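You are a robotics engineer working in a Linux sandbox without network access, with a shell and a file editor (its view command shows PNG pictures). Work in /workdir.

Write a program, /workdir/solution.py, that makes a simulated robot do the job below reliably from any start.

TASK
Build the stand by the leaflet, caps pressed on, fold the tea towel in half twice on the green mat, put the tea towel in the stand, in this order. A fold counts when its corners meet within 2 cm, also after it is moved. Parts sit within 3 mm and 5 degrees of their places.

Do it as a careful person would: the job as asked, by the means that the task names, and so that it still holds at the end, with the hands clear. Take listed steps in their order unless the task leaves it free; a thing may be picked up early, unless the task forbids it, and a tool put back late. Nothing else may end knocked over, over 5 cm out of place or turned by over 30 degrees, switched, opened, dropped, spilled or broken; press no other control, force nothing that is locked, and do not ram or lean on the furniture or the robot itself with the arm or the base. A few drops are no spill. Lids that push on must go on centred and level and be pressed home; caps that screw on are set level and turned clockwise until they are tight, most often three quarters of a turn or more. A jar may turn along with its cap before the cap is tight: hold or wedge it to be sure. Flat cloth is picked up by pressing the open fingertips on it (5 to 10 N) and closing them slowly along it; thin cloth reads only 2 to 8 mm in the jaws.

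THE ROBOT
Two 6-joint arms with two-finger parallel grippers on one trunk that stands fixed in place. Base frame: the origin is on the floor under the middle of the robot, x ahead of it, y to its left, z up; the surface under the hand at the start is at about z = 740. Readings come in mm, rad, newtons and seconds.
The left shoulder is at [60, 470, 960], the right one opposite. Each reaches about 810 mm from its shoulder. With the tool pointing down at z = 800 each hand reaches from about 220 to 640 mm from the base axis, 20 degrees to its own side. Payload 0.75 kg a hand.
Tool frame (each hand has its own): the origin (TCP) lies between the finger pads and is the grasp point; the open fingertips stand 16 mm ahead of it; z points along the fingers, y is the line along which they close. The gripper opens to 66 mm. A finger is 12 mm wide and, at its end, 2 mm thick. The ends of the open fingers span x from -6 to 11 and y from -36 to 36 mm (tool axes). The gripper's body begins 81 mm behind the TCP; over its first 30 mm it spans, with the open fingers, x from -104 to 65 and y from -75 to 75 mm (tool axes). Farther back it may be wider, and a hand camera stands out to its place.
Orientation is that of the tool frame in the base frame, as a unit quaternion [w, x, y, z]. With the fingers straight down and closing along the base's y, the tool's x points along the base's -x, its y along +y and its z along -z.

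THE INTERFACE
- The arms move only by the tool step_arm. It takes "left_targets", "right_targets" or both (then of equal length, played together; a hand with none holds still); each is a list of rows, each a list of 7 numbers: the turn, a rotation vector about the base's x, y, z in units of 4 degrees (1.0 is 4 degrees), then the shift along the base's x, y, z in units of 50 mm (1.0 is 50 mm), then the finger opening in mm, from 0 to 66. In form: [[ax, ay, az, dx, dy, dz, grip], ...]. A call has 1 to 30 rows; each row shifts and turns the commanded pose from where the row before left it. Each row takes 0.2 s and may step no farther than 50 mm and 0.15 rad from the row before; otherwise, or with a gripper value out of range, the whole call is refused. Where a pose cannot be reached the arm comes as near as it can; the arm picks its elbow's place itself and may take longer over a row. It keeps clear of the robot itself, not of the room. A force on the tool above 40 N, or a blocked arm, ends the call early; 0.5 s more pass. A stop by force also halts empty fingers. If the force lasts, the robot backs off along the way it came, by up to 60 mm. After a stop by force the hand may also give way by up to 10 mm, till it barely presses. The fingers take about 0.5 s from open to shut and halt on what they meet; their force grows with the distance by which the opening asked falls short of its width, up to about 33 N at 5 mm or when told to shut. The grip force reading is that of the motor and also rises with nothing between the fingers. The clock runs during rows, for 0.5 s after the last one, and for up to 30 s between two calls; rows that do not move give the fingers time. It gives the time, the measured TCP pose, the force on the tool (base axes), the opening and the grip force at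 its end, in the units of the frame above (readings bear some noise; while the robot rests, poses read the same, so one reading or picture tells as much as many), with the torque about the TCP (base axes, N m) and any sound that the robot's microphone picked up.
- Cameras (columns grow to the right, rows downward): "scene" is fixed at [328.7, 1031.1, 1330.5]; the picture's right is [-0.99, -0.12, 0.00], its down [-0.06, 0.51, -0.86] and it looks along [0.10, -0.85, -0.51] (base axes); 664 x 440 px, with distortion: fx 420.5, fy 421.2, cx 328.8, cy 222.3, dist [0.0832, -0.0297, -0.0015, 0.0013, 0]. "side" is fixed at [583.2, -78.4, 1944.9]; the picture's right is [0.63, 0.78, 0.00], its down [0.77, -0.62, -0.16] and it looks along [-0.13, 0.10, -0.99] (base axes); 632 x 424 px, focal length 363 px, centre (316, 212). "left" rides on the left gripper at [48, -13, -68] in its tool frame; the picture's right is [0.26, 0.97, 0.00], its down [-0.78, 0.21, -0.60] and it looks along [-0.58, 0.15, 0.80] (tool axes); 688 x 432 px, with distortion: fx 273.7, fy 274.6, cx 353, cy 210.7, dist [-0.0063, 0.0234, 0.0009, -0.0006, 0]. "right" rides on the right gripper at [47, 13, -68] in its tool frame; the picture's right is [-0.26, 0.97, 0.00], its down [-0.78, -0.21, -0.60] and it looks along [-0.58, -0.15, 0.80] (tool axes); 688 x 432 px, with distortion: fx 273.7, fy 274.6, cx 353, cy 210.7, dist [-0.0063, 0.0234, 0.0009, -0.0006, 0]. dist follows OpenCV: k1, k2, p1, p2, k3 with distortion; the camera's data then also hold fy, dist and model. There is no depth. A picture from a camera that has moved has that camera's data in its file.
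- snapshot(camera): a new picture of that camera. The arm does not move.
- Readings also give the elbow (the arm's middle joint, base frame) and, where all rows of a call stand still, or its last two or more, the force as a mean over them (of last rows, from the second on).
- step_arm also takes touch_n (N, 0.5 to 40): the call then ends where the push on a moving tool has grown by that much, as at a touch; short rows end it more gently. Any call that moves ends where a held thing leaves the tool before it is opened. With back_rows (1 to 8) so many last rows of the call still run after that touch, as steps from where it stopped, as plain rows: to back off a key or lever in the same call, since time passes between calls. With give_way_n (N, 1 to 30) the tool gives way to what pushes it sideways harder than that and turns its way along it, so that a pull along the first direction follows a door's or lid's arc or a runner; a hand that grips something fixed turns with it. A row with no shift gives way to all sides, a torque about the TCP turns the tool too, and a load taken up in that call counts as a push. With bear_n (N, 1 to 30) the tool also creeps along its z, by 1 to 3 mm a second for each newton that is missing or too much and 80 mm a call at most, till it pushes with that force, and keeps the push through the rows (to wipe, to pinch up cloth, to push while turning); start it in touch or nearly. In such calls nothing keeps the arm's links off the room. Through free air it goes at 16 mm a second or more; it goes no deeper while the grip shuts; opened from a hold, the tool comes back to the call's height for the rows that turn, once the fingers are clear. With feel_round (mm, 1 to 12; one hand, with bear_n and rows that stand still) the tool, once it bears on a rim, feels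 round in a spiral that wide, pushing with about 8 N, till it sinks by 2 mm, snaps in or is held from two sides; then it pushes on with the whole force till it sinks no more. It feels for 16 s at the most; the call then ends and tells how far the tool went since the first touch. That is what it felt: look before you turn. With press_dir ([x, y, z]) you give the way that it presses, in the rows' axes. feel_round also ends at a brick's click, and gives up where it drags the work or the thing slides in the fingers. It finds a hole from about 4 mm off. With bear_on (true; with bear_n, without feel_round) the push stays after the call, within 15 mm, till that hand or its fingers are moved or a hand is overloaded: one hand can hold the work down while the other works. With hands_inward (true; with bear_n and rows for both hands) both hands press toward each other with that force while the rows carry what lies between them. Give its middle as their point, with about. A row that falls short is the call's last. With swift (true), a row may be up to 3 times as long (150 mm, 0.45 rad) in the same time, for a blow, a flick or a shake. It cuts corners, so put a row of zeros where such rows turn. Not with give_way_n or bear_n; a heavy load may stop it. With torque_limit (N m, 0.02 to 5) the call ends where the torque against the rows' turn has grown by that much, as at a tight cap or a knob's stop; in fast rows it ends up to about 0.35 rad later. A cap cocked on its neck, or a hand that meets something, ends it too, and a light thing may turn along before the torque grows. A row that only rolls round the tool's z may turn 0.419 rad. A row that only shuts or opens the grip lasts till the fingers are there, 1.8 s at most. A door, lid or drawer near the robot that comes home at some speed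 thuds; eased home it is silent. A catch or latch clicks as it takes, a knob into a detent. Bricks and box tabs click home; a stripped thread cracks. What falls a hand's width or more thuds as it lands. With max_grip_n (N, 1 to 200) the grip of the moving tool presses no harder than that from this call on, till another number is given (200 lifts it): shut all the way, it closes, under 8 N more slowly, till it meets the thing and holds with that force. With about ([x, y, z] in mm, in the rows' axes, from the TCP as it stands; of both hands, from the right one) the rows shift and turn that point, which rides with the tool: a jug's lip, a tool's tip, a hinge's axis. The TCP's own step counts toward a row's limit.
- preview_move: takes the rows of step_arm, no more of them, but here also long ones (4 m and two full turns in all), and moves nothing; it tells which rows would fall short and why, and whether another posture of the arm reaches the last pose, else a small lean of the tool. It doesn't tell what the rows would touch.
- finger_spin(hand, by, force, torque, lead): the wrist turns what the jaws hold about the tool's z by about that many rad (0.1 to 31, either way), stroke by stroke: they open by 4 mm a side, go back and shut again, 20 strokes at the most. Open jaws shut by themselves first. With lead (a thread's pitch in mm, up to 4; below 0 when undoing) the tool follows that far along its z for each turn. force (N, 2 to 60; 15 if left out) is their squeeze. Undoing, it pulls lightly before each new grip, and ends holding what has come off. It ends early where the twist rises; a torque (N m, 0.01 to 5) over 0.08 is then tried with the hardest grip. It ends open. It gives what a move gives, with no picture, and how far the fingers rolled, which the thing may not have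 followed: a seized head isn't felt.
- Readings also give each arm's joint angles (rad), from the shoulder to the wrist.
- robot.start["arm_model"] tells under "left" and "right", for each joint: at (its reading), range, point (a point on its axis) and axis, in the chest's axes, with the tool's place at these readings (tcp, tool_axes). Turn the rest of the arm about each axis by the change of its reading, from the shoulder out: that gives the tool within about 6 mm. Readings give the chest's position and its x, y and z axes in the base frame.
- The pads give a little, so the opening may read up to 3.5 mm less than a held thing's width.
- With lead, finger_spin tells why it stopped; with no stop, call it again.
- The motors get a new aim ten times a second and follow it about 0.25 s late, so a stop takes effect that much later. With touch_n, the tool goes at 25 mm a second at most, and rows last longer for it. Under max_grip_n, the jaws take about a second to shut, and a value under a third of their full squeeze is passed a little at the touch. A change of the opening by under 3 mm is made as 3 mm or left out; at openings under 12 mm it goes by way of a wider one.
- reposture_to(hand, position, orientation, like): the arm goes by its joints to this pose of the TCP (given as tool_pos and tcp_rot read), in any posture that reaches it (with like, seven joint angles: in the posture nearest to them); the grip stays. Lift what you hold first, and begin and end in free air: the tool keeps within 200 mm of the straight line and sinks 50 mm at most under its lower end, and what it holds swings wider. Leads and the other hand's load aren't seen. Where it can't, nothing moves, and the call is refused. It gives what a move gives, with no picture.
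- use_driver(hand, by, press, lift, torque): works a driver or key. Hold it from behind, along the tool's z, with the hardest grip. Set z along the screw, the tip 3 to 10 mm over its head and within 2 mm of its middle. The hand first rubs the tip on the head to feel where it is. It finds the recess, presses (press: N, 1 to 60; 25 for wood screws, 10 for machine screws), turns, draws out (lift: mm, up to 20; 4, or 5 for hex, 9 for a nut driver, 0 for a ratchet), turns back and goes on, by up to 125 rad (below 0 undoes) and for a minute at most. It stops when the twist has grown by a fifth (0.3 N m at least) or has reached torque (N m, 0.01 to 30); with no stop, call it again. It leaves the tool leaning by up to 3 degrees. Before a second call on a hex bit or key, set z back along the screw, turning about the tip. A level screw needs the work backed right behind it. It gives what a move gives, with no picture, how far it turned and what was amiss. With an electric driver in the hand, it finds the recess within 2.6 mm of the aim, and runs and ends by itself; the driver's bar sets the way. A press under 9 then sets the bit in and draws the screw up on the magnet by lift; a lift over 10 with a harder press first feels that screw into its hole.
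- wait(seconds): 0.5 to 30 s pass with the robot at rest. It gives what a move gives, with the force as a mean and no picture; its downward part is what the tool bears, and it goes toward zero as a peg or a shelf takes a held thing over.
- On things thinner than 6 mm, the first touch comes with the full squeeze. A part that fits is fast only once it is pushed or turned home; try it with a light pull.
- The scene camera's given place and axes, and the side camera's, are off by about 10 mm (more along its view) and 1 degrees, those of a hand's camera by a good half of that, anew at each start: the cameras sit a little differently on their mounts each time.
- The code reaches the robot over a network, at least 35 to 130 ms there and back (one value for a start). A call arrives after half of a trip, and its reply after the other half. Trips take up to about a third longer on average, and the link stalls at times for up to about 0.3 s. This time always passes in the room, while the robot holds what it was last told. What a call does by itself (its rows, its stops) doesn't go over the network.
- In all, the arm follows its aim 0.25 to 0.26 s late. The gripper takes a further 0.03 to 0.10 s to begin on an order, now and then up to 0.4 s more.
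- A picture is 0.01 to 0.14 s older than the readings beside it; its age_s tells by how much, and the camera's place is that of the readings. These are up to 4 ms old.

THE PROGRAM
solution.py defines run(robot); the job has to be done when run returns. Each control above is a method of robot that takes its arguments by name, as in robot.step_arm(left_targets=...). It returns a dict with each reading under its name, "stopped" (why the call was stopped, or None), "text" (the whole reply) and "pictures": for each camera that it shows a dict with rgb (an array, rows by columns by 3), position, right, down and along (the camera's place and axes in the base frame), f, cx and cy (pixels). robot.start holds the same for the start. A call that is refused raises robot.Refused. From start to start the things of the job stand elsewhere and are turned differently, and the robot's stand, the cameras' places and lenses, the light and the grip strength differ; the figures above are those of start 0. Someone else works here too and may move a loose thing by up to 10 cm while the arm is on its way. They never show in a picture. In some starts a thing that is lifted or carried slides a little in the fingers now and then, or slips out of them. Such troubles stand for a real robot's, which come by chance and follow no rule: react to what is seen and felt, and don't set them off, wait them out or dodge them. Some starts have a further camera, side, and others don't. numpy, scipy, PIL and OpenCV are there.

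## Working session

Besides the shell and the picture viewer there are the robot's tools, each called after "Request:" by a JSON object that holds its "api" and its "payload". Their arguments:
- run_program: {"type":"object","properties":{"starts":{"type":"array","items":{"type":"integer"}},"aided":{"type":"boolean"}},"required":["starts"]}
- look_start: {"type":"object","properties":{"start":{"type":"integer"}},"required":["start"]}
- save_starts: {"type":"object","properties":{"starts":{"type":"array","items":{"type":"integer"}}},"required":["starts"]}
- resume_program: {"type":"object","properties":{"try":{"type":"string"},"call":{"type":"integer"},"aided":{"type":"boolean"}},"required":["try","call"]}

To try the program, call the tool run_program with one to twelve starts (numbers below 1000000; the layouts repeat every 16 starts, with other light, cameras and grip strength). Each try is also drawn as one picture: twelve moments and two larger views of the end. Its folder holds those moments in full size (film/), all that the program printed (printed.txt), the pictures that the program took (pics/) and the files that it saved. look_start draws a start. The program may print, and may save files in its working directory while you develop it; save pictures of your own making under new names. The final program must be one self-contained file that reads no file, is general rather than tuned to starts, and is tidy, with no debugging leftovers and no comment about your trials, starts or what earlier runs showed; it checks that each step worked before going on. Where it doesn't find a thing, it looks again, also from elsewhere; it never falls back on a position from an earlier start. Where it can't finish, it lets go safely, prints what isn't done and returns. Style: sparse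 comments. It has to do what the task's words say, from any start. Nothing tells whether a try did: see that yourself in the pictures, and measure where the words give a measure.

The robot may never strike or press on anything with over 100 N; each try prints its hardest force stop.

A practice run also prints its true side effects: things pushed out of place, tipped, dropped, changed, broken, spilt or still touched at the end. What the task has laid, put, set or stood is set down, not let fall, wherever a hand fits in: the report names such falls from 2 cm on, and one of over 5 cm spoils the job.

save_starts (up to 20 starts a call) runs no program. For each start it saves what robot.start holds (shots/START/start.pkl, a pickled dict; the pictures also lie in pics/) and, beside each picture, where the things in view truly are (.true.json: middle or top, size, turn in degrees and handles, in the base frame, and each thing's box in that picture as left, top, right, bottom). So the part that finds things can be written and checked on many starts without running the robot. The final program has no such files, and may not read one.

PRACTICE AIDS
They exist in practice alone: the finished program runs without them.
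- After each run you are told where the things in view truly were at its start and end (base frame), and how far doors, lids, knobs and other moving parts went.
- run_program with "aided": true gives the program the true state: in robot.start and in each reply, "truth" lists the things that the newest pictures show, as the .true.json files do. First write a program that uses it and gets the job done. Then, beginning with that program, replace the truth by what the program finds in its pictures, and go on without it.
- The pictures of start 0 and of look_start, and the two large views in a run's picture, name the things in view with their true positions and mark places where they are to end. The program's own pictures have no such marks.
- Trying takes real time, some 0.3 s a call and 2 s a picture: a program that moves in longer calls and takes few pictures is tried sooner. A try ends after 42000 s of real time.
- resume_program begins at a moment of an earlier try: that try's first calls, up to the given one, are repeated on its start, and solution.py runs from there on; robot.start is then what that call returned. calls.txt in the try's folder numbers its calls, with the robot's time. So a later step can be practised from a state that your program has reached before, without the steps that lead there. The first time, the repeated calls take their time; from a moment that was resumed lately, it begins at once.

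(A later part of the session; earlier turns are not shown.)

```bash
cd /workdir && cat src/h_towel.py dev/e27.py dev/e26.py dev/devtools.py dev/lib.py dev/build.py
```

```text
# ---------------------------------------------------------------- the towel

PINCH, PINCH_AHEAD, PINCH_ASIDE = 48.0, 18.0, 10.0
STAND_BOX = [list(itertools.product(np.linspace(-146, 146, 9), (-116, 116), (-12, 0)))]
BUILT_BOX = [list(itertools.product(np.linspace(-146, 146, 9), (-116, 116), (-12, WOOD_TOP)))]
QUARTER = frame(axes=ACROSS)


def over(arm, point, heading, pitch=0.0):
    """The fingertips at point, the hand leaning as far as its reach asks for."""
    return leaned(arm, tip_pose(point, heading, pitch), np.asarray(point, float), 0.12)


class Folder(Builder):
    """Folds the towel and lays it in the stand."""

    def cloth(self, shots):
        box = BUILT_BOX if self.built else STAND_BOX
        return ClothView([shot.without(box, self.stand) for shot in shots], self.mat)

    def look_over_mat(self, places, tag):
        shots = []
        for arm in self.arms:
            shots += [self.look(arm, np.array([x, self.mat[1, 3] + arm.side * 160, CLOTH]), 0, 340, 12, 8, tag) for x in places]
            self.rest(arm)
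        return self.cloth(shots)

    def towel_home(self):
        """Where the open towel lies on the mat, clear of the stand and with its far corners in reach."""
        return frame([max(385, self.mat[0, 3] - 90), max(self.mat[1, 3], apply(self.stand, STAND_BOX[0])[:, 1].max() + 225, -90), CLOTH])

    def square_towel(self):
        """Slides the open towel to its home; returns its pose."""
        home = self.towel_home()
        for attempt in range(4):
            towel, share = self.look_over_mat((310, 460, 600), 'towel').whole(TOWEL)
            say('TOWEL', towel[:3, 3], float(deg(bearing(towel[:, 0]))), float(share), 'home', home[:3, 3]); peek(self, 'towel')  #dev
            if share < 0.5:
                raise Trouble('the towel does not lie open')
            spots = {arm: np.array([-65.0, arm.side * 140, 0]) for arm in self.arms}
            pulls = {arm: (apply(towel, spot), apply(home, spot)) for arm, spot in spots.items()}
            if attempt == 3 or max(norm(b - a) for a, b in pulls.values()) < 20:
                return towel
            self.drag(pulls, 0, 5)

    def pinch_corner(self, arm, towel):
        """Pinches up the far corner on the arm's side; returns the hand's pitch and how far the edge lies ahead of it."""
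        corner = towel @ frame([TOWEL[0], arm.side * TOWEL[1], 0])
        shot = self.look(arm, apply(corner, [-25, -arm.side * 25, 0]), 0, 210, 13, 12, 'corner')
        corner, share = self.cloth([shot]).corner(corner, arm.side, 50, 40)
        say('CORNER', arm.name, corner[:3, 3], float(deg(bearing(corner[:, 0]))), float(share))  #dev
        if share < 0.6:
            raise Trouble('a corner of the towel is not where it was')
        heading, inward = bearing(corner[:, 0]), -arm.side * corner[:3, 1]
        end = apply(corner, [-PINCH_AHEAD, 0, 0]) + (PINCH_ASIDE + PINCH) * inward
        pitch = least_pitch(arm, end - 8 * corner[:3, 0], heading)
        end -= 25 * pitch * corner[:3, 0]
        start = end - (PINCH / 2 - 1) * inward
        self.travel(arm, tip_pose(start + 70 * UP, heading, pitch), tip_pose(start + 9 * UP, heading, pitch), opening=PINCH)
        self.settle(arm, within=2)
        self.shoot(arm, 'overcorner')  #dev
        self.move(arm, tip_pose(start - 6 * UP, heading, pitch), speed=30)
        self.move_together({arm: [tip_pose(end - 6 * UP, heading, pitch)]}, speed=12, pressing=True, grips={arm: 0})
        self.jaws(arm, 0, 2)
        hem = (corner[:3, 3] - end - apply(arm.pose, TIP * UP) + apply(arm.goal, TIP * UP)) @ corner[:3, 0]
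        say('PINCH', arm.name, float(deg(pitch)), arm.opening, arm.force, (arm.pose - arm.goal)[:3, 3], 'hem', hem)  #dev
        self.move(arm, tip_pose(end + 14 * UP, heading, pitch), speed=60)
        if arm.opening < 1:
            raise Trouble(f'the {arm.name} hand missed the towel')
        return pitch, hem

    def fold_lengthwise(self):
        """Lifts the towel by its far corners, lays half of it toward the robot and the other half back over it."""
        towel = self.square_towel()
        grips = {arm: self.pinch_corner(arm, towel) for arm in self.arms}
        span, length = norm((self.left.goal - self.right.goal)[:2, 3]), 2 * TOWEL[0] - PINCH_AHEAD
        edge = frame([self.mat[0, 3] - 22, self.towel_home()[1, 3], CLOTH])

        def both(*stops):
            """Each stop: where the held edge is, from where it is to end, its height and the added pitch."""
            return {arm: [over(arm, apply(edge, [x - hem, arm.side * span / 2, height]), bearing(edge[:, 0]),
                               min(pitch + rad(lean), rad(38))) for x, height, lean in stops]
                    for arm, (pitch, hem) in grips.items()}

        lift = both((100, length, 35))
        self.move_together({arm: [shifted(arm.goal, [-40, 0, 120])] + lift[arm] for arm in self.arms}, speed=120)
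        for _ in range(8):
            span += 8
            self.move_together(both((100, length, 35)))
            reached = apply(self.left.pose, TIP * UP)[1] - apply(self.right.pose, TIP * UP)[1]
            if span - reached > 4:
                break
        span = reached
        say('span', span, self.left.opening, self.right.opening); peek(self, 'hang')  #dev
        self.move_together(both((75, length - 70, 30), (-20, 145, 15), (-104, 140, 5)), speed=80)
        for stop, reach in (((-55, 60, 5), 45), ((-25, 32, 3), 15)):
            self.move_together(both(stop), speed=80)
            found, share = self.cloth([self.shoot(arm, 'edge') for arm in self.arms]).end(edge, TOWEL[1] - 2, 30, reach)
            say('EDGE', found[:3, 3], float(deg(bearing(found[:, 0]))), float(share))  #dev
            edge = found if share > 0.3 else edge
        self.move_together(both((1, 10, 0)), speed=60)
        peek(self, 'edge')  #dev
        self.move_together(both((4, -2, 0)), speed=30)
        span += 54
        self.move_together(both((4, -2, 0)), speed=20, pressing=True, grips=dict.fromkeys(self.arms, PINCH))
        say('released', *[(arm.pose - arm.goal)[:3, 3] for arm in self.arms])  #dev
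        self.move_together({arm: [raised(arm.pose, 15), leaned(arm, raised(arm.goal, 130))] for arm in self.arms}, speed=80)
        return edge

    def measure_strip(self):
        """The pose of the once folded towel and by how much its layers miss each other."""
        view = self.look_over_mat((self.mat[0, 3] - 85,), 'strip')
        strip, share = view.whole(STRIP)
        corners = np.array([[view.corner(strip @ turn @ frame([STRIP[0], side * STRIP[1], 0]), side, 45, 30)[0][:3, 3]
                             for side in (1, -1)] for turn in (frame(), HALF_TURN)])
        widths, lengths = norm(corners[0] - corners[1, ::-1], axis=1), norm(corners[:, 0] - corners[:, 1], axis=1)
        say('STRIP', strip[:3, 3], float(deg(bearing(strip[:, 0]))), float(share), widths, lengths); peek(self, 'strip')  #dev
        return strip

    def measure_end(self, arm, guess, heading, tilt=12):
        shot = self.look(arm, apply(guess, [-15, 0, 0]), heading, 270, 13, tilt, 'end')
        end, share = self.cloth([shot]).end(guess, STRIP[0], 45, 45)
        say('END', arm.name, end[:3, 3], float(deg(bearing(end[:, 0]))), float(share))  #dev
        if share < 0.5:
            raise Trouble('an end of the towel is not where it was')
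        return end

    def scoop(self, arm, end, opening, layers):
        """Gathers all layers at an end: one finger pins them and the other sweeps in along the mat. Returns the grip's place."""
        inward, heading = -end[:3, 0], handy(arm, end[:3, 3], bearing(end[:, 1]))
        spot = end[:3, 3] + (opening - 6) * inward + (layers - 1) * UP
        tilt = spin(np.cross(inward, UP) * np.arctan2(layers, opening))
        pitch = least_pitch(arm, spot, heading)

        def pose(width, height):
            upright = tip_pose(-width / 2 * inward, heading, pitch)
            return frame(spot + height * UP, tilt) @ upright

        self.travel(arm, pose(opening, 70), pose(opening, 9), opening=opening)
        self.settle(arm, within=2)
        self.shoot(arm, 'overend')  #dev
        self.move(arm, pose(opening, -7.5), speed=30)
        self.follow({arm: [pose(0, -7.5)]}, speed=12, pressing=True, grips={arm: 0})
        self.jaws(arm, 0, 2)
        say('SCOOP', arm.name, float(deg(pitch)), arm.opening, arm.force, (arm.pose - arm.goal)[:3, 3])  #dev
        spot = at_height(apply(arm.pose, TIP * UP), CLOTH)
        self.move(arm, over(arm, spot + 25 * UP, heading), speed=60)
        if arm.opening < 1:
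            raise Trouble(f'the {arm.name} hand missed the towel')
        return spot

    def fold_across(self, strip):
        """The left hand lays the left end on the right one, which the right hand watches."""
        arm, opening, hem = self.left, 54.0, 53.0
        left, right = (strip @ frame([0, side * STRIP[1], 0], rz(side * np.pi / 2)) for side in (1, -1))
        grip = self.scoop(arm, self.measure_end(arm, left, 0), opening, 2)
        nearest = max(arm.shoulder[1] - np.sqrt(665 ** 2 - (right[0, 3] - arm.shoulder[0]) ** 2), self.towel_home()[1, 3] - 165)
        pull = max(nearest - right[1, 3], 0) * strip[:3, 1]
        grip, right, heading = grip + pull, shifted(right, pull), bearing(strip[:, 0])

        def path(*stops):
            target = apply(right, [-hem, 0, 0])
            return [over(arm, grip + share * (target - grip) + height * UP, heading) for share, height in stops]

        self.move(arm, over(arm, grip + 25 * UP, heading), speed=60)
        self.move(arm, *path((0.25, 115), (0.5, 160), (0.7, 125)), speed=80)
        peek(self, 'up')  #dev
        right = self.measure_end(self.right, right, 1.2, 30)
        self.rest(self.right)
        heading = bearing(right[:, 1])
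        self.move(arm, *path((0.9, 60), (1, 14)), speed=60)
        peek(self, 'laid')  #dev
        self.follow({arm: [over(arm, apply(right, [10 - hem, 0, 14]), heading)]}, speed=12, grips={arm: 22})
        self.move(arm, over(arm, apply(right, [0, 0, 14]), heading), speed=40)
        peek(self, 'swept')  #dev
        self.move(arm, leaned(arm, raised(arm.goal, 60)), speed=80)
        self.rest(arm)
        peek(self, 'fold2')  #dev
        return right
class Study(Folder):
    def towel_home(self):
        y = max(self.mat[1, 3], apply(self.stand, STAND_BOX[0])[:, 1].max() + 225, -90)
        return frame([385, y, CLOTH], rz(-y * rad(0.08)))

    def square_towel(self):
        for attempt in range(3):
            towel, share = self.look_over_mat((310, 460, 600), 'towel').whole(TOWEL)
            home = self.towel_home(); home[0, 3] = min(home[0, 3], towel[0, 3])
            say('TOWEL', towel[:3, 3], float(deg(bearing(towel[:, 0]))), float(share), 'home', home[:3, 3])
            spots = {arm: np.array([-65.0, arm.side * 140, 0]) for arm in self.arms}
            pulls = {arm: (apply(towel, spot), apply(home, spot)) for arm, spot in spots.items()}
            if attempt == 2 or max(norm(b - a) for a, b in pulls.values()) < 25:
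                return towel
            self.drag({arm: (a, b + 10 * unit(b - a)) for arm, (a, b) in pulls.items()}, 0, 5)

    def pinch_corner(self, arm, corner, P):
        shot = self.look(arm, apply(corner, [-25, -arm.side * 25, 0]), 0, 210, 13, 12, 'corner')
        corner, share = self.cloth([shot]).corner(corner, arm.side, 50, 40)
        c = peek(self, 'c')
        k = 3 if arm.side > 0 else 2
        say('CORNER', arm.name, corner[:2, 3] - c[k, :2], float(share))
        if P['n']:
            corner[:2, 3] = c[k, :2] + self.off
        else:
            self.off = corner[:2, 3] - c[k, :2]
        heading, inward = bearing(corner[:, 0]), -arm.side * corner[:3, 1]
        end = apply(corner, [-P['ahead'], 0, 0]) + (P['aside'] + PINCH) * inward
        pitch = least_pitch(arm, end - 8 * corner[:3, 0], heading)
        end -= 18 * pitch * corner[:3, 0]
        start = end - (PINCH / 2 - 1) * inward
        self.travel(arm, tip_pose(start + 70 * UP, heading, pitch), tip_pose(start + 9 * UP, heading, pitch), opening=PINCH)
        self.settle(arm, within=2)
        self.move(arm, tip_pose(start - 6 * UP, heading, pitch), speed=30)
        self.move_together({arm: [tip_pose(end + 5 * inward - 6 * UP, heading, pitch)]}, speed=12, pressing=True, grips={arm: 0})
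        self.jaws(arm, 0, 2)
        lag = (arm.pose - arm.goal)[:3, 3]
        self.move(arm, tip_pose(end + 14 * UP, heading, pitch), speed=60)
        self.shoot(arm, 'pinched')
        c = peek(self, 'c')
        say('PINCH', arm.name, float(deg(pitch)), arm.opening, lag, 'corner in hand', apply(inverse(arm.pose), c[k] + np.r_[self.off, 0]))
        if arm.opening < 1:
            raise Trouble(f'the {arm.name} hand missed the towel')
        return pitch

    def fold(self, corners, P):
        pitches = {arm: self.pinch_corner(arm, corners[arm], P) for arm in self.arms}
        span, length = 400 - 2 * (P['aside'] + PINCH), 2 * TOWEL[0] - P['ahead']
        edge = frame([self.mat[0, 3] - 12, self.towel_home()[1, 3], CLOTH])
        off = np.r_[self.off, 0]

        def both(*stops, narrow=0):
            return {arm: [over(arm, apply(edge, [x - P['ahead'], arm.side * (span / 2 - narrow), height]), bearing(edge[:, 0]),
                               min(pitch + rad(lean), rad(38))) for x, height, lean in stops] for arm, pitch in pitches.items()}
        def in_hands(c):
            return [apply(inverse(arm.pose), c[k] + off) for arm, k in zip(self.arms, (3, 2))]

        lift = both((100, length, 35))
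        self.move_together({arm: [shifted(arm.goal, [-40, 0, 120])] + lift[arm] for arm in self.arms}, speed=120)
        span += P['taut']
        self.move_together(both((100, length, 35)))
        c = peek(self, 'hang')
        say('span', span, apply(self.left.pose, TIP * UP)[1] - apply(self.right.pose, TIP * UP)[1], *in_hands(c))
        self.move_together(both((75, length - 70, 30), (-20, 145, 15), (-104, 140, 5)), speed=80)
        self.move_together(both((-65, 70, 3)), speed=80)
        for tag, stop, narrow in (('edgeA', (-40, 28, 0), 0), ('edgeB', (-25, 25, 0), 35)):
            self.move_together(both(stop, narrow=narrow), speed=80)
            for arm in self.arms: self.shoot(arm, tag)
            c = peek(self, tag)
            keep('off', self.off)
        u = np.cross(unit(at_height(c[0] - c[1], 0)), UP)
        edge = frame(at_height((c[0] + c[1]) / 2 + off, CLOTH), rz(bearing(u)))
        self.move_together(both((-15, 22, 0), (1, 10, 0)), speed=60)
        for arm in self.arms: self.shoot(arm, 'edgeC')
        c = peek(self, 'edge')
        say('before', *in_hands(c))
        self.move_together(both((4, -P['depth'], 0)), speed=30)
        span += 2 * P['out']
        self.move_together(both((4, -P['depth'], 0)), speed=20, pressing=True, grips=dict.fromkeys(self.arms, P['open']))
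        self.move_together({arm: [raised(arm.pose, 15), leaned(arm, raised(arm.goal, 130))] for arm in self.arms}, speed=80)
        c = peek(self, 'strip')
        say('RESULT', P, 'gaps', c[3] - c[0], c[2] - c[1], 'edge', edge[:2, 3], float(deg(bearing(u))))
        return {arm: frame(at_height(c[k] + off, CLOTH), edge[:3, :3]) for arm, k in zip(self.arms, (3, 2))}


def run(robot):
    try:
        job = Study(robot)
        job.prepare()
        job.survey_stand()
        job.rest(job.right)
        towel = job.square_towel()
        corners = {arm: towel @ frame([TOWEL[0], arm.side * TOWEL[1], 0]) for arm in job.arms}
        base = dict(ahead=20, aside=18, taut=10, depth=2, out=32, open=52)
        for n, change in enumerate([{}, {}, dict(aside=25), dict(depth=0), dict(taut=0), dict(depth=-5, open=60), dict(ahead=28), dict(out=24)]):
            corners = job.fold(corners, dict(base, **change, n=n))
            job.look_over_mat((job.mat[0, 3] - 95,), 'strip')
    except Exception:
        say(traceback.format_exc())
def run(robot):
    try:
        job = Folder(robot)
        job.prepare()
        job.survey_stand()
        job.rest(job.right)
        job.fold_lengthwise()
        say('FOLD1 done', job.calls)
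        strip = job.measure_strip()
        right = job.fold_across(strip)
        job.measure_end(job.right, right, 0)
        job.look(job.right, apply(right, [-100, 0, 0]), 0, 300, 13, 10, 'folded')
        say('FOLD2 done', job.calls)
    except Exception:
        say(traceback.format_exc())
def load_cal(rig, run):
    with open(f'/workdir/runs/{run}/log.pkl', 'rb') as f:
        while True:
            try: e = pickle.load(f)
            except Exception: break
            if e[0] == 'shot':
                arm = getattr(rig, e[3]); arm.errors = e[5]; arm.mount = e[6]
    for arm in rig.arms: arm.goal = arm.pose

def peek(rig, tag, cams=('scene',)):
    for c in cams:
        r = rig.robot.snapshot(camera=c); rig.calls += 1
        keep('peek', tag, c, r['pictures'][c]['rgb'])
    rig.truth = r.get('truth')
    for t in rig.truth or []:
        if t['name'] == 'tea towel':
            c = np.array(t['own_corners'])
            say('PEEK', rig.calls, tag, c.astype(int).tolist(), 'gaps', (c[3] - c[0])[:2], (c[2] - c[1])[:2], *(['second', (c[0] - c[1])[:2], (c[3] - c[2])[:2]] if norm(c[0] - c[1]) < 100 else []))
            return np.array(t['own_corners'])

def rest_pose(arm):
    return tool_pose(arm.shoulder + [260, 0, 40], 0)

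def resumed(robot, s, cal):
    now = robot.start
    class R:
        start = pickle.load(open(f'/workdir/shots/{s}/start.pkl', 'rb'))
    rig = Rig(R); rig.robot = robot
    rig.note(robot.wait(seconds=0.5)); load_cal(rig, cal)
    for arm in rig.arms:
        arm.aim = arm.read.copy()
        arm.grip = 0 if arm.opening < 12 else min(66, arm.opening)
    return rig

def run_number():
    import os
    return int(os.path.basename(os.getcwd()).split('_')[0])

def log_of(run):
    out = []
    with open(f'/workdir/runs/{run}/log.pkl', 'rb') as f:
        while True:
            try: out.append(pickle.load(f))
            except Exception: return out

def resumed_job(cls, robot, runs, built=None):
    """runs: the chain of runs; the first holds the calibration."""
    class R:
        start = pickle.load(open(f'/workdir/shots/{int(runs[0].split("start")[1]) % 16}/start.pkl', 'rb'))
    job = cls(R); job.robot = robot
    job.note(robot.wait(seconds=0.5)); load_cal(job, runs[0])
    E = log_of(runs[0])
    for arm in job.arms:
        arm.aim = arm.read.copy(); arm.grip = 0 if arm.opening < 25 else min(66, arm.opening)
        o, arm.opening = arm.opening, 66
        balance(arm, [Shot(e[4], arm) for e in E if e[0] == 'shot' and e[2] == 'cal' and e[3] == arm.name], MIDDLE); arm.opening = o
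    E = [e for run in runs for e in log_of(run) if e[0] == 'stand' and (built is None or e[3] <= built)]
    job.stand, job.built = E[-1][2], LEAFLET[:E[-1][3]]
    job.board = raised(job.stand @ frame([0, -190, 0]), TABLE - BASE)
    for arm in job.arms: job.resync(arm, raised(arm.pose, 5))
    return job
import sys,glob,types,pickle,numpy as np,cv2
sol=types.ModuleType('sol'); sys.modules['sol']=sol
exec(compile(''.join(open(f).read() for f in sorted(glob.glob('/workdir/src/*.py'))),'/workdir/dev/_all.py','exec'),sol.__dict__)
open('/workdir/dev/_all.py','w').write(''.join(open(f).read() for f in sorted(glob.glob('/workdir/src/*.py'))))
from sol import *
np.set_printoptions(precision=2,suppress=True,linewidth=200)
def start(s): return pickle.load(open(f'/workdir/shots/{s%16}/start.pkl','rb'))
def rundir(r): return glob.glob(f'/workdir/runs/{r}')[0] if '/' not in r else r
def records(r,kind=None):
    out=[]
    with open(rundir(r)+'/log.pkl','rb') as f:
        while True:
            try: e=pickle.load(f)
            except Exception: break
            if kind is None or e[0]==kind: out.append(e)
    return out
_S0=None
_T={}
def tints(r):
    if r not in _T:
        S=shots(r,'cal',False); _T[r]={}
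        for h in ('left','right'):
            Q=[s for s in S if s.arm.name==h]
            if Q:
                for s in Q: s.arm=Q[0].arm
                balance(Q[0].arm,Q,np.array([430,0,741.])); _T[r][h]=Q[0].arm.tint
    return _T[r]
PAL=np.array([[0,0,0],[70,70,70],[255,0,0],[0,200,220],[0,130,0],[220,160,60],[255,255,255]],np.uint8)
def shots(r,tag=None,tint=True):
    global _S0
    _S0=_S0 or start(0); out=[]
    E=records(r,'shot'); last={e[3]:e[5] for e in E}
    for _,n,t,h,pic,err,mount,op,truth in E:
        if not err.any(): err=last[h]
        if tag is not None and not t.startswith(tag): continue
        a=Arm(h,_S0); a.errors=err; a.mount=mount; a.opening=op
        a.tint=tints(r).get(h,a.tint) if tint else a.tint
        s=Shot(pic,a); s.tag=t; s.n=n; s.truth=truth; out.append(s)
    return out
def grid(ims,fn='/workdir/view/a.png',cols=2,scale=1,labels=None):
    ims=[np.ascontiguousarray(i if i.ndim==3 else np.dstack([i]*3)) for i in ims]
    if scale!=1: ims=[cv2.resize(i,None,fx=scale,fy=scale,interpolation=cv2.INTER_AREA if scale<1 else cv2.INTER_CUBIC) for i in ims]
    H=max(i.shape[0] for i in ims);W=max(i.shape[1] for i in ims)
    out=np.zeros((H*((len(ims)+cols-1)//cols),W*min(cols,len(ims)),3),np.uint8)
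    for k,i in enumerate(ims):
        y,x=k//cols*H,k%cols*W; out[y:y+i.shape[0],x:x+i.shape[1]]=i
        if labels: cv2.putText(out,str(labels[k]),(x+3,y+14),0,0.5,(255,255,0),1)
    cv2.imwrite(fn,out[:,:,::-1])
def dots(im,uv,c=(0,255,0),r=1):
    for u in np.reshape(uv,(-1,2)):
        if np.abs(u).max()<3000: cv2.circle(im,(int(round(u[0]*16)),int(round(u[1]*16))),int(r*16),c,-1,cv2.LINE_AA,4)
def truth_things(s):
    import json
    seen={}
    for f in glob.glob(f'/workdir/shots/{s%16}/pics/*.true.json'):
        for t in json.load(open(f))['things']: seen[(t['name'],tuple(t.get('centre',t.get('top'))))]=t
    return list(seen.values())
def overlay(s,things):
    im=s.rgb.copy()
    for t in things:
        if 'centre' not in t or 'yaw' not in t: continue
        T=frame(t['centre'],rz(rad(t['yaw'])))
        if 'slat' in t['name'] and 'board' not in t['name']:
            L=t['size'][0]/2; dots(im,s.project(apply(T,[[a*L,b*9,5.5] for a in(-1,1) for b in (-1,1)]+[[L-10,0,5.5],[10-L,0,5.5]])),(255,0,255))
        if t['name']=='stand':
            dots(im,s.project(apply(T,[[a*113,b*143,-27.5] for a in(-1,1) for b in (-1,1)]+[[a*100,b*130,z] for a in(-1,1) for b in (-1,1) for z in (-27.5,39.5)])),(0,0,255))
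        if t['name']=='dowel cap': dots(im,s.project(apply(T,[[0,0,9.5]])),(0,255,0))
    return im
def peeks(r,cam='scene',box=None): 
    E=[e for e in records(r,'peek') if e[2]==cam]
    return [e[3] if box is None else e[3][box[1]:box[3],box[0]:box[2]] for e in E],[e[1] for e in E]
def draw_fit(im,shape,pose,s):
    c,m,p=edge_profiles(shape,pose,s,4)
    if not len(c): return im
    o,w=edge_offsets(c,0.8); good=(np.abs(o)<1)&(w>0.4); k=im.shape[1]/s.rgb.shape[1]
    uv=(s.project(apply(pose,p))+0.5)*k-0.5
    dots(im,uv[good],(0,255,0),0.8); dots(im,uv[~good],(255,0,255),0.8); return im
def xyy(p): return np.r_[p[:3,3],deg(bearing(p[:3,0]))]
import sys,glob,re
# usage: build.py [final] [extra files...]
args=sys.argv[1:]; final='final' in args; extra=[a for a in args if a!='final']
src=''.join(open(f).read() for f in sorted(glob.glob('/workdir/src/*.py')))
for f in extra: src+='\n\n'+open(f).read()
if final:
    src='\n'.join(l for l in src.split('\n') if not l.rstrip().endswith('#dev'))
    src=re.sub(r'\n{4,}','\n\n\n',src); src=src.replace('Rotation\n\n\nTABLE','Rotation\n\nTABLE')
compile(src,'s','exec')
open('/workdir/solution.py','w').write(src)
```

```bash
cd /workdir && ls runs | tail -12 && cat dev/t24.py dev/t25.py && cd dev && python3 - <<'E'
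from lib import *
S=[s for s in shots('036_start12') if s.tag=='edge']+[s for s in shots('037_start*') if s.tag in('edgeA','edgeC')][:4]
grid([s.rgb for s in S],cols=2,labels=[s.tag+s.arm.name for s in S],scale=0.8)
E
```

```text
032_start3
032_start6
032_start8
033_start12
034_start0
035_start12
036_start11
036_start12
036_start5
036_start6
037_start10
037_start5
from lib import *
r=sys.argv[1]; tags=sys.argv[2].split(',')
S=[s for s in shots(r) if s.tag in tags]
crop=int(sys.argv[3]) if len(sys.argv)>3 else 300
grid([s.rgb[:crop] for s in S],cols=int(sys.argv[4]) if len(sys.argv)>4 else 2,labels=['%d %s %s'%(s.n,s.arm.name,s.tag) for s in S],scale=float(sys.argv[5]) if len(sys.argv)>5 else 0.8)
from lib import *
tags=sys.argv[1].split(','); ims=[];lab=[]
for r in sys.argv[2:]:
    for t in tags:
        S=[s for s in shots(r) if s.tag==t]
        E=[e for e in records(r,'peek') if e[1]==t]
        if S:
            s=S[-1]; c=s.on_plane([[353,90]],741)[0]; ch=Chart(c[:2]-[110,150],c[:2]+[110,150],0.8)
            ims.append(np.ascontiguousarray(lookup(s.rgb,ch.pixels(s,743)).transpose(1,0,2)[::-1,::-1]))
        elif E:
            im=E[-1][3]; g=im.astype(int); m=(g[...,1]>1.3*g[...,0])&(g[...,1]>1.15*g[...,2])&(g[...,1]>40); y,x=np.median(np.argwhere(m),0).astype(int)
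            ims.append(cv2.resize(im[max(y-80,0):y+58,max(x-110,0):x+78],None,fx=2,fy=2,interpolation=cv2.INTER_CUBIC))
        else: ims.append(np.zeros((10,10,3),np.uint8))
        lab.append(r[4:]+' '+t)
grid(ims,cols=len(tags) if len(tags)>1 else 4,labels=lab)
```

View /workdir/view/a.png

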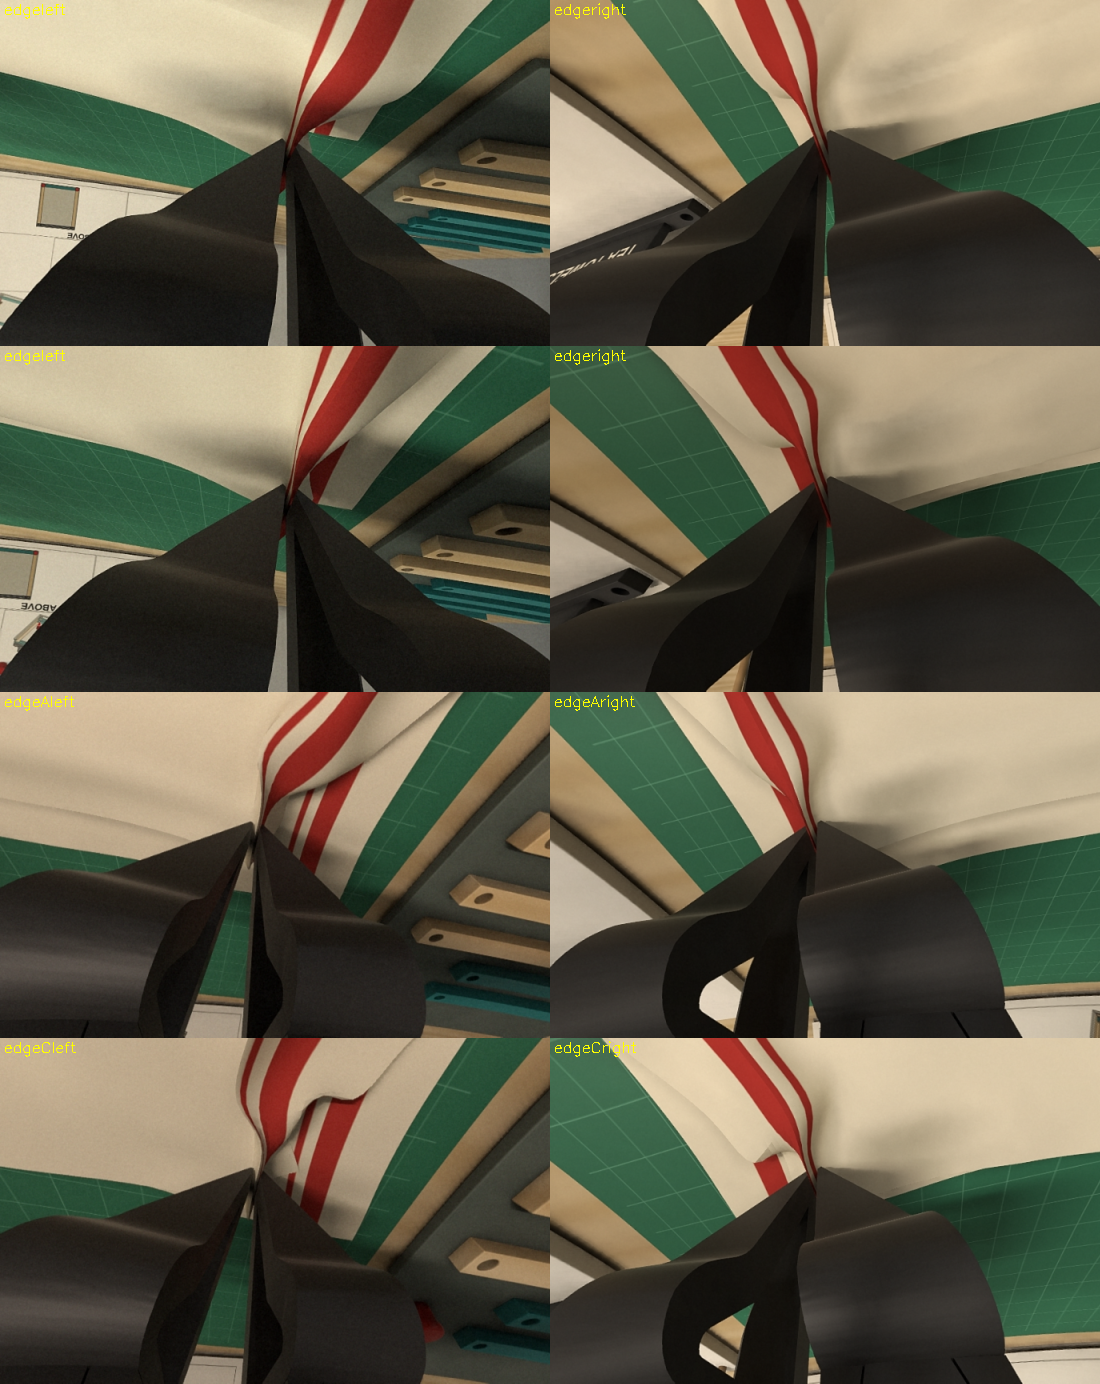

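```bash
cd /workdir
grep -v "shot\|settle" runs/036_start12/log.txt | cut -c1-260; sed -n 125,136p runs/036_start12/calls.txt | cut -c1-120; nproc
```

```text
cal left [-1.3   0.1  -0.38  1.07 -0.38 -2.98  1.47 -1.56  5.92 -0.09 -0.54 -0.07 -0.01 -0.02  0.08 -0.09]
cal right [-1.36  0.08  0.14  1.04  2.97  3.35 -1.88  1.06  4.91  0.16  0.27  0.08  0.01  0.01 -0.02 -0.17]
cal pairs 5510 misfit 0.31 [659 664 665 648 652 663 287 654 592 655 638 638 623 628 596 467 647 644]
TOWEL [477. -45. 741.] -20.0 0.87 home [390. -76. 741.]
PEEK 60 towel [[408, 201, 757], [288, -178, 741], [550, -270, 741], [668, 111, 741]] gaps [260. -90.] [262. -92.]
TOWEL [402. -81. 741.] -2.0 0.83 home [390. -76. 741.]
PEEK 83 towel [[270, 141, 732], [269, -257, 710], [526, -280, 741], [539, 120, 741]] gaps [269. -21.] [257. -23.]
CORNER left [538.89 113.99 741.  ] 2.0 0.97
PINCH left 22.5 2.7 [-4.8  7.2  9.5] [9.26 4.85 7.95] hem 18.16
CORNER right [ 521.93 -280.76  741.  ] -6.0 0.97
PINCH right 0.0 2.5 [-4.9 -5.3  8.3] [ 4.05 -9.5   4.8 ] hem 12.88
span 300.72 2.7 2.7
PEEK 112 hang [[508, 144, 778], [524, -247, 764], [576, -223, 1002], [564, 98, 993]] gaps [ 56. -46.] [52. 24.]
EDGE [446.74 -55.26 741.  ] 0.0 0.32
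EDGE [445.48 -50.52 741.  ] 1.0 0.41
PEEK 121 edge [[454, 158, 741], [455, -244, 741], [454, -210, 743], [443, 125, 743]] gaps [-11. -33.] [-1. 34.]
released [ -3.02 -11.5    4.21] [-3.67 10.91  2.49]
FOLD1 done 124
STRIP [390. -51. 741.] -2.0 0.69 [136.95 134.05] [400.8  403.77]
PEEK 131 strip [[461, 157, 741], [457, -244, 741], [463, -236, 743], [448, 157, 742]] gaps [-13.   0.] [6. 8.]
END left [390.76 146.66 741.  ] 94.0 0.69
SCOOP left 0.0 6.1 [-4.5  7.4 13.2] [5.91 1.76 7.78]
PEEK 144 up [[463, 55, 873], [472, -105, 741], [483, -94, 743], [449, 46, 880]] gaps [-14.  -9.] [11. 11.]
END right [ 411.68 -109.42  741.  ] -88.0 0.85
PEEK 149 laid [[470, -23, 771], [472, -105, 741], [483, -95, 743], [460, -32, 772]] gaps [-10.  -9.] [11. 10.] second [-2. 82.] [-23.  63.]
PEEK 152 swept [[488, -112, 752], [477, -118, 741], [487, -108, 743], [472, -119, 759]] gaps [-16.  -7.] [10. 10.] second [11.  6.] [-15. -11.]
PEEK 155 fold2 [[488, -112, 752], [477, -118, 741], [487, -108, 743], [472, -120, 758]] gaps [-16.  -8.] [10. 10.] second [11.  6.] [-15. -12.]
END right [ 419.46 -125.64  741.  ] -84.0 0.7
FOLD2 done 159
125 194.0 s step_arm
126 194.1 s snapshot
127 197.5 s step_arm
128 199.5 s step_arm
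129 199.5 s snapshot
130 202.1 s step_arm
131 202.7 s snapshot
132 205.9 s step_arm
133 206.0 s snapshot
134 208.5 s step_arm
135 209.4 s step_arm
136 210.4 s step_arm
2
```

```bash
cd /workdir && cat >> dev/devtools.py <<'E'

def resumed_cloth(cls, robot, run):
    class R:
        start = pickle.load(open(f'/workdir/shots/{int(run.split("start")[1]) % 16}/start.pkl', 'rb'))
    job = cls(R); job.robot = robot
    job.note(robot.wait(seconds=0.5)); load_cal(job, run)
    E = [e for e in log_of(run) if e[0] == 'shot']
    now = {arm: arm.opening for arm in job.arms}
    for arm in job.arms: arm.opening = 66
    get = lambda tag: [Shot(e[4], getattr(job, e[3])) for e in E if e[2] == tag]
    for arm in job.arms: balance(arm, get('cal'), MIDDLE)
    job.mat = find_mat(get('cal'))
    job.stand, _ = find_stand([s for s in get('survey') if s.arm is job.right][:2], *RIGHT_SIDE)
    for arm in job.arms:
        arm.opening = now[arm]
        arm.aim = arm.read.copy(); arm.grip = 0 if arm.opening < 25 else min(66, arm.opening)
        job.resync(arm, raised(arm.pose, 5))
    return job
E
cat > dev/e28.py <<'E'
def run(robot):
    try:
        job = resumed_cloth(Folder, robot, '036_start12')
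        job.rest(job.right)
        arm = job.left
        def rub(spot, by, depth, opening, heading=0):
            spot, by = at_height(spot, CLOTH + 2), np.r_[by, 0]
            job.travel(arm, tip_pose(spot + 40 * UP, heading), tip_pose(spot + 9 * UP, heading), opening=opening, height=800)
            job.settle(arm, within=2)
            job.move(arm, tip_pose(spot - depth * UP, heading), speed=30)
            a, f = arm.pose, arm.force
            job.move_together({arm: [tip_pose(spot + by - depth * UP, heading)]}, speed=20, pressing=True)
            say('RUB', by, depth, opening, 'moved', (arm.pose - a)[:3, 3], 'z', apply(a, TIP * UP)[2], apply(arm.pose, TIP * UP)[2], f, arm.force)
            job.move(arm, raised(arm.pose, 15), raised(arm.goal, 50), speed=60)
        c = peek(job, 'start')
        for by, depth, opening in (((15, 0), 2, 0), ((-15, 0), 2, 0), ((15, 0), 5, 40), ((-15, 0), 5, 40), ((0, 15), 3, 40), ((0, -15), 3, 40), ((15, 0), 0, 40), ((-15, 0), 0, 40)):
            rub(c[3] + [-35, -45, 0], by, depth, opening)
            d = peek(job, 'rub')
            say('   MOVED', (d - c)[:, :2].ravel()); c = d
    except Exception:
        say(traceback.format_exc())
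E
python3 dev/build.py dev/devtools.py dev/e28.py
```

```text
(no output)
```

Request:
{"api": "resume_program", "payload": {"try": "036_start12", "call": 131, "aided": true}}

```text
start 12: the program ran to its end; ended at 274 s after 64 calls; force stops 0; side effects: none; picture: runs/038_start12/film.png
truly, at the start (base frame, mm): stand middle [481.0, -457.0, 779.0], turned -79.0 degrees; long slat middle [315.0, 302.0, 745.0], turned 96.0 degrees; long slat middle [391.0, 348.0, 754.0], turned -82.0 degrees; long slat middle [434.0, 354.0, 754.0], turned -82.0 degrees; long slat middle [476.0, 360.0, 754.0], turned -82.0 degrees; short slat middle [513.0, 406.0, 754.0], turned -82.0 degrees; short slat middle [555.0, 412.0, 754.0], turned -82.0 degrees; short slat middle [597.0, 418.0, 754.0], turned -82.0 degrees; short slat middle [680.0, 393.0, 751.0], turned -69.0 degrees; price board middle [481.0, -457.0, 778.0], turned -79.0 degrees; dowel cap middle [575.0, 238.0, 758.0], turned -51.0 degrees; dowel cap middle [651.0, 239.0, 758.0], turned 46.0 degrees; tea towel middle [481.0, -37.0, 741.0], its own corners [[408.0, 201.0, 757.0], [288.0, -178.0, 741.0], [550.0, -270.0, 741.0], [668.0, 111.0, 741.0]], 100% lying open; green mat top [485.0, -70.0, 740.0], turned -90.0 degrees; stand top [481.0, -457.0, 752.0], turned -79.0 degrees; slat board middle [497.0, 363.0, 744.0], turned -82.0 degrees
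truly, at the end (base frame, mm): stand middle [481.0, -457.0, 779.0], turned -79.0 degrees; long slat middle [315.0, 302.0, 745.0], turned 96.0 degrees; long slat middle [391.0, 348.0, 754.0], turned -82.0 degrees; long slat middle [434.0, 354.0, 754.0], turned -82.0 degrees; long slat middle [476.0, 360.0, 754.0], turned -82.0 degrees; short slat middle [513.0, 406.0, 754.0], turned -82.0 degrees; short slat middle [555.0, 412.0, 754.0], turned -82.0 degrees; short slat middle [597.0, 418.0, 754.0], turned -82.0 degrees; short slat middle [680.0, 393.0, 751.0], turned -69.0 degrees; price board middle [481.0, -457.0, 778.0], turned -79.0 degrees; dowel cap middle [575.0, 238.0, 758.0], turned -51.0 degrees; dowel cap middle [651.0, 239.0, 758.0], turned 46.0 degrees; tea towel middle [395.0, -43.0, 743.0], its own corners [[462.0, 160.0, 741.0], [458.0, -239.0, 741.0], [464.0, -232.0, 743.0], [448.0, 159.0, 744.0]], 51% lying open; green mat top [485.0, -70.0, 740.0], turned -90.0 degrees; stand top [481.0, -457.0, 752.0], turned -79.0 degrees; slat board middle [497.0, 363.0, 744.0], turned -82.0 degrees
```

```bash
cd /workdir && grep "RUB\|MOVED\|Error\|File" runs/038_start12/log.txt | cut -c1-200
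```

```text
RUB [15  0  0] 2 0 moved [ 9.37 -2.89 -0.07] z 742.78 742.71 [-0.6  1.1  6.5] [-6.3  2.4  5.9]
   MOVED [10. -4.  0.  0.  0.  0. 10. -4.]
RUB [-15   0   0] 2 0 moved [-7.81  1.33 -0.1 ] z 742.6 742.51 [-3.   4.3  4.8] [ 5.8 -3.1  4.8]
   MOVED [-10.   3.   0.   0.   0.   0. -10.   3.]
RUB [15  0  0] 5 40 moved [ 9.12 -4.71 -0.16] z 743.37 743.22 [-3.9  2.6  9.1] [-6.9  4.1 10.8]
   MOVED [11. -6.  0.  0.  0.  0. 11. -6.]
RUB [-15   0   0] 5 40 moved [-7.67  2.64 -0.  ] z 743.36 743.36 [-3.7  3.3  9.6] [ 6.7 -2.7  7.2]
   MOVED [ -9.   4.   0.   0.   0.   0. -10.   4.]
RUB [ 0 15  0] 3 40 moved [-1.67  7.2   0.18] z 743.27 743.46 [-4.4  3.2  8.1] [ 4.1 -6.1  6.8]
   MOVED [-2.  8.  1.  5.  1.  4. -2.  7.]
RUB [  0 -15   0] 3 40 moved [ 3.71 -9.17 -0.15] z 743.37 743.22 [-3.7  2.6  6.8] [-3.8  6.4  8. ]
   MOVED [ 4. -8.  0.  0.  0.  0.  4. -7.]
RUB [15  0  0] 0 40 moved [ 9.92 -0.59 -0.37] z 743.9 743.53 [ 0.2 -0.5  3.4] [-5.9  2.3  6.1]
   MOVED [10. -3.  0.  0.  0.  0. 11. -2.]
RUB [-15   0   0] 0 40 moved [-10.02   4.69  -0.83] z 744.05 743.21 [ 0.7 -0.5  2.4] [ 5.4 -1.9  3.7]
   MOVED [-13.   9.   0.   0.   0.   0. -14.   7.]
```

```bash
cd /workdir
python3 - <<'E'
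s=open('dev/e28.py').read()
a=s.index("        for by, depth, opening in"); b=s.index("    except Exception")
s=s[:a]+'''        for at, by, depth, opening, heading in (((-100, 70), (0, 25), 3, 40, 0), ((-100, 70), (0, -25), 3, 40, 0), ((-70, 70), (0, 25), 3, 60, 1.57), ((-70, 70), (0, -25), 3, 60, 1.57),
                ((-115, 70), (0, 35), 7, 0, 0), ((-115, 70), (0, -35), 7, 0, 0), ((-70, 70), (15, 0), 3, 40, 0), ((-70, 70), (-15, 0), 3, 40, 0)):
            rub(c[1] + [*at, 0], by, depth, opening, -heading)
            d = peek(job, 'rub')
            say('   MOVED LL LR UR UL', (d - c)[:, :2].ravel(), d[:, 2]); c = d
'''+s[b:]
s=s.replace("CLOTH + 2","CLOTH + 6").replace("job.rest(job.right)\n","job.rest(job.right)\n")
open('dev/e28.py','w').write(s)
E
python3 dev/build.py dev/devtools.py dev/e28.py
```

```text
(no output)
```

Request:
{"api": "resume_program", "payload": {"try": "036_start12", "call": 159, "aided": true}}

```text
start 12: the program ran to its end; ended at 260 s after 5 calls; force stops 0; side effects: none; picture: runs/039_start12/film.png
truly, at the start (base frame, mm): stand middle [481.0, -457.0, 779.0], turned -79.0 degrees; long slat middle [315.0, 302.0, 745.0], turned 96.0 degrees; long slat middle [391.0, 348.0, 754.0], turned -82.0 degrees; long slat middle [434.0, 354.0, 754.0], turned -82.0 degrees; long slat middle [476.0, 360.0, 754.0], turned -82.0 degrees; short slat middle [513.0, 406.0, 754.0], turned -82.0 degrees; short slat middle [555.0, 412.0, 754.0], turned -82.0 degrees; short slat middle [597.0, 418.0, 754.0], turned -82.0 degrees; short slat middle [680.0, 393.0, 751.0], turned -69.0 degrees; price board middle [481.0, -457.0, 778.0], turned -79.0 degrees; dowel cap middle [575.0, 238.0, 758.0], turned -51.0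 degrees; dowel cap middle [651.0, 239.0, 758.0], turned 46.0 degrees; tea towel middle [481.0, -37.0, 741.0], its own corners [[408.0, 201.0, 757.0], [288.0, -178.0, 741.0], [550.0, -270.0, 741.0], [668.0, 111.0, 741.0]], 100% lying open; green mat top [485.0, -70.0, 740.0], turned -90.0 degrees; stand top [481.0, -457.0, 752.0], turned -79.0 degrees; slat board middle [497.0, 363.0, 744.0], turned -82.0 degrees
truly, at the end (base frame, mm): stand middle [481.0, -457.0, 779.0], turned -79.0 degrees; long slat middle [315.0, 302.0, 745.0], turned 96.0 degrees; long slat middle [391.0, 348.0, 754.0], turned -82.0 degrees; long slat middle [434.0, 354.0, 754.0], turned -82.0 degrees; long slat middle [476.0, 360.0, 754.0], turned -82.0 degrees; short slat middle [513.0, 406.0, 754.0], turned -82.0 degrees; short slat middle [555.0, 412.0, 754.0], turned -82.0 degrees; short slat middle [597.0, 418.0, 754.0], turned -82.0 degrees; short slat middle [680.0, 393.0, 751.0], turned -69.0 degrees; price board middle [481.0, -457.0, 778.0], turned -79.0 degrees; dowel cap middle [575.0, 238.0, 758.0], turned -51.0 degrees; dowel cap middle [651.0, 239.0, 758.0], turned 46.0 degrees; tea towel middle [414.0, -24.0, 745.0], its own corners [[488.0, -112.0, 752.0], [477.0, -118.0, 741.0], [487.0, -108.0, 743.0], [472.0, -120.0, 758.0]], 28% lying open; green mat top [485.0, -70.0, 740.0], turned -90.0 degrees; stand top [481.0, -457.0, 752.0], turned -79.0 degrees; slat board middle [497.0, 363.0, 744.0], turned -82.0 degrees
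```

```bash
cd /workdir && grep "RUB\|MOVED\|Error\|File" runs/039_start12/log.txt | cut -c1-200
```

```text
  File "solution.py", line 1806, in run
  File "solution.py", line 1796, in rub
  File "solution.py", line 1103, in travel
  File "solution.py", line 329, in move
  File "solution.py", line 332, in move_together
  File "solution.py", line 293, in follow
```

```bash
cd /workdir && sed -i 's/job.rest(job.right)/job.rest(job.left)/; s/arm = job.left/arm = job.right/; s/opening, -heading)/opening, heading)/' dev/e28.py && python3 dev/build.py dev/devtools.py dev/e28.py
```

```text
(no output)
```

Request:
{"api": "resume_program", "payload": {"try": "036_start12", "call": 159, "aided": true}}

```text
start 12: the program ran to its end; ended at 322 s after 53 calls; force stops 0; side effects: none; picture: runs/040_start12/film.png
truly, at the start (base frame, mm): stand middle [481.0, -457.0, 779.0], turned -79.0 degrees; long slat middle [315.0, 302.0, 745.0], turned 96.0 degrees; long slat middle [391.0, 348.0, 754.0], turned -82.0 degrees; long slat middle [434.0, 354.0, 754.0], turned -82.0 degrees; long slat middle [476.0, 360.0, 754.0], turned -82.0 degrees; short slat middle [513.0, 406.0, 754.0], turned -82.0 degrees; short slat middle [555.0, 412.0, 754.0], turned -82.0 degrees; short slat middle [597.0, 418.0, 754.0], turned -82.0 degrees; short slat middle [680.0, 393.0, 751.0], turned -69.0 degrees; price board middle [481.0, -457.0, 778.0], turned -79.0 degrees; dowel cap middle [575.0, 238.0, 758.0], turned -51.0 degrees; dowel cap middle [651.0, 239.0, 758.0], turned 46.0 degrees; tea towel middle [481.0, -37.0, 741.0], its own corners [[408.0, 201.0, 757.0], [288.0, -178.0, 741.0], [550.0, -270.0, 741.0], [668.0, 111.0, 741.0]], 100% lying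 open; green mat top [485.0, -70.0, 740.0], turned -90.0 degrees; stand top [481.0, -457.0, 752.0], turned -79.0 degrees; slat board middle [497.0, 363.0, 744.0], turned -82.0 degrees
truly, at the end (base frame, mm): stand middle [481.0, -457.0, 779.0], turned -79.0 degrees; long slat middle [315.0, 302.0, 745.0], turned 96.0 degrees; long slat middle [391.0, 348.0, 754.0], turned -82.0 degrees; long slat middle [434.0, 354.0, 754.0], turned -82.0 degrees; long slat middle [476.0, 360.0, 754.0], turned -82.0 degrees; short slat middle [513.0, 406.0, 754.0], turned -82.0 degrees; short slat middle [555.0, 412.0, 754.0], turned -82.0 degrees; short slat middle [597.0, 418.0, 754.0], turned -82.0 degrees; short slat middle [680.0, 393.0, 751.0], turned -69.0 degrees; price board middle [481.0, -457.0, 778.0], turned -79.0 degrees; dowel cap middle [575.0, 238.0, 758.0], turned -51.0 degrees; dowel cap middle [651.0, 239.0, 758.0], turned 46.0 degrees; tea towel middle [420.0, -11.0, 745.0], its own corners [[502.0, -94.0, 750.0], [486.0, -103.0, 741.0], [495.0, -93.0, 743.0], [482.0, -105.0, 757.0]], 28% lying open; green mat top [485.0, -70.0, 740.0], turned -90.0 degrees; stand top [481.0, -457.0, 752.0], turned -79.0 degrees; slat board middle [497.0, 363.0, 744.0], turned -82.0 degrees
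```

```bash
cd /workdir && grep "RUB\|MOVED\|Error\|File" runs/040_start12/log.txt | cut -c1-200
```

```text
RUB [ 0 25  0] 3 40 moved [ 3.55 21.85  0.28] z 743.2 743.48 [ 0.3 -0.3  3.3] [-2.8 -7.7  3.1]
   MOVED LL LR UR UL [ 1. 17.  0. 17.  1. 17.  1. 17.] [751. 741. 743. 757.]
RUB [  0 -25   0] 3 40 moved [ -1.88 -18.88  -0.42] z 743.4 742.97 [-1.6 -0.6  3.2] [2.2 6.  1.6]
   MOVED LL LR UR UL [  1. -14.   1. -14.   0. -14.   1. -14.] [751. 741. 743. 757.]
RUB [ 0 25  0] 3 60 moved [ 3.81 23.14  0.4 ] z 743.04 743.44 [-2.  -2.6  3.9] [-5.3 -8.1  3.8]
   MOVED LL LR UR UL [ 3. 22.  3. 22.  3. 22.  3. 22.] [751. 741. 743. 757.]
RUB [  0 -25   0] 3 60 moved [ -4.54 -20.03  -1.86] z 744.91 743.05 [-0.5 -0.1  2. ] [4.5 7.8 2.7]
   MOVED LL LR UR UL [ -5. -20.  -4. -20.  -4. -20.  -4. -20.] [751. 741. 743. 757.]
RUB [ 0 35  0] 7 0 moved [ 5.69 30.99  0.19] z 742.85 743.04 [-1.  -0.8  5.5] [-3.4 -8.3  4.8]
   MOVED LL LR UR UL [-4. 14. -5. 16. -4. 14. -5. 17.] [751. 741. 743. 757.]
RUB [  0 -35   0] 7 0 moved [ -1.44 -27.12  -0.28] z 742.69 742.42 [-2.1 -2.   7.5] [2.2 6.5 3.8]
   MOVED LL LR UR UL [ 8. -5.  9. -7.  8. -5. 10. -8.] [751. 741. 743. 757.]
RUB [15  0  0] 3 40 moved [15.27  1.81  0.44] z 743.13 743.57 [-5.8 -6.5  4.9] [-6.  -6.3  2.3]
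   MOVED LL LR UR UL [17.  7. 12.  4. 11.  4. 11.  4.] [750. 741. 743. 758.]
RUB [-15   0   0] 3 40 moved [-7.78 -2.74 -0.6 ] z 743.73 743.12 [0.7 0.4 1.6] [6.8 6.6 2.2]
   MOVED LL LR UR UL [-7. -3. -7. -3. -7. -3. -7. -3.] [750. 741. 743. 757.]
```

```bash
cd /workdir && python3 - <<'E'
s=open('dev/e28.py').read()
a=s.index("        for at, by, depth, opening, heading in"); b=s.index("            rub(c[1]")
s=s[:a]+'''        for at, by, depth, opening, heading in [((-80, 90), (0, 25 * k), d, 50, 0) for d in (-2, -1, 0, 1, 2) for k in (1, -1)]:
'''+s[b:]
s=s.replace("speed=20, pressing=True","speed=20")
open('dev/e28.py','w').write(s)
E
python3 dev/build.py dev/devtools.py dev/e28.py
```

```text
(no output)
```

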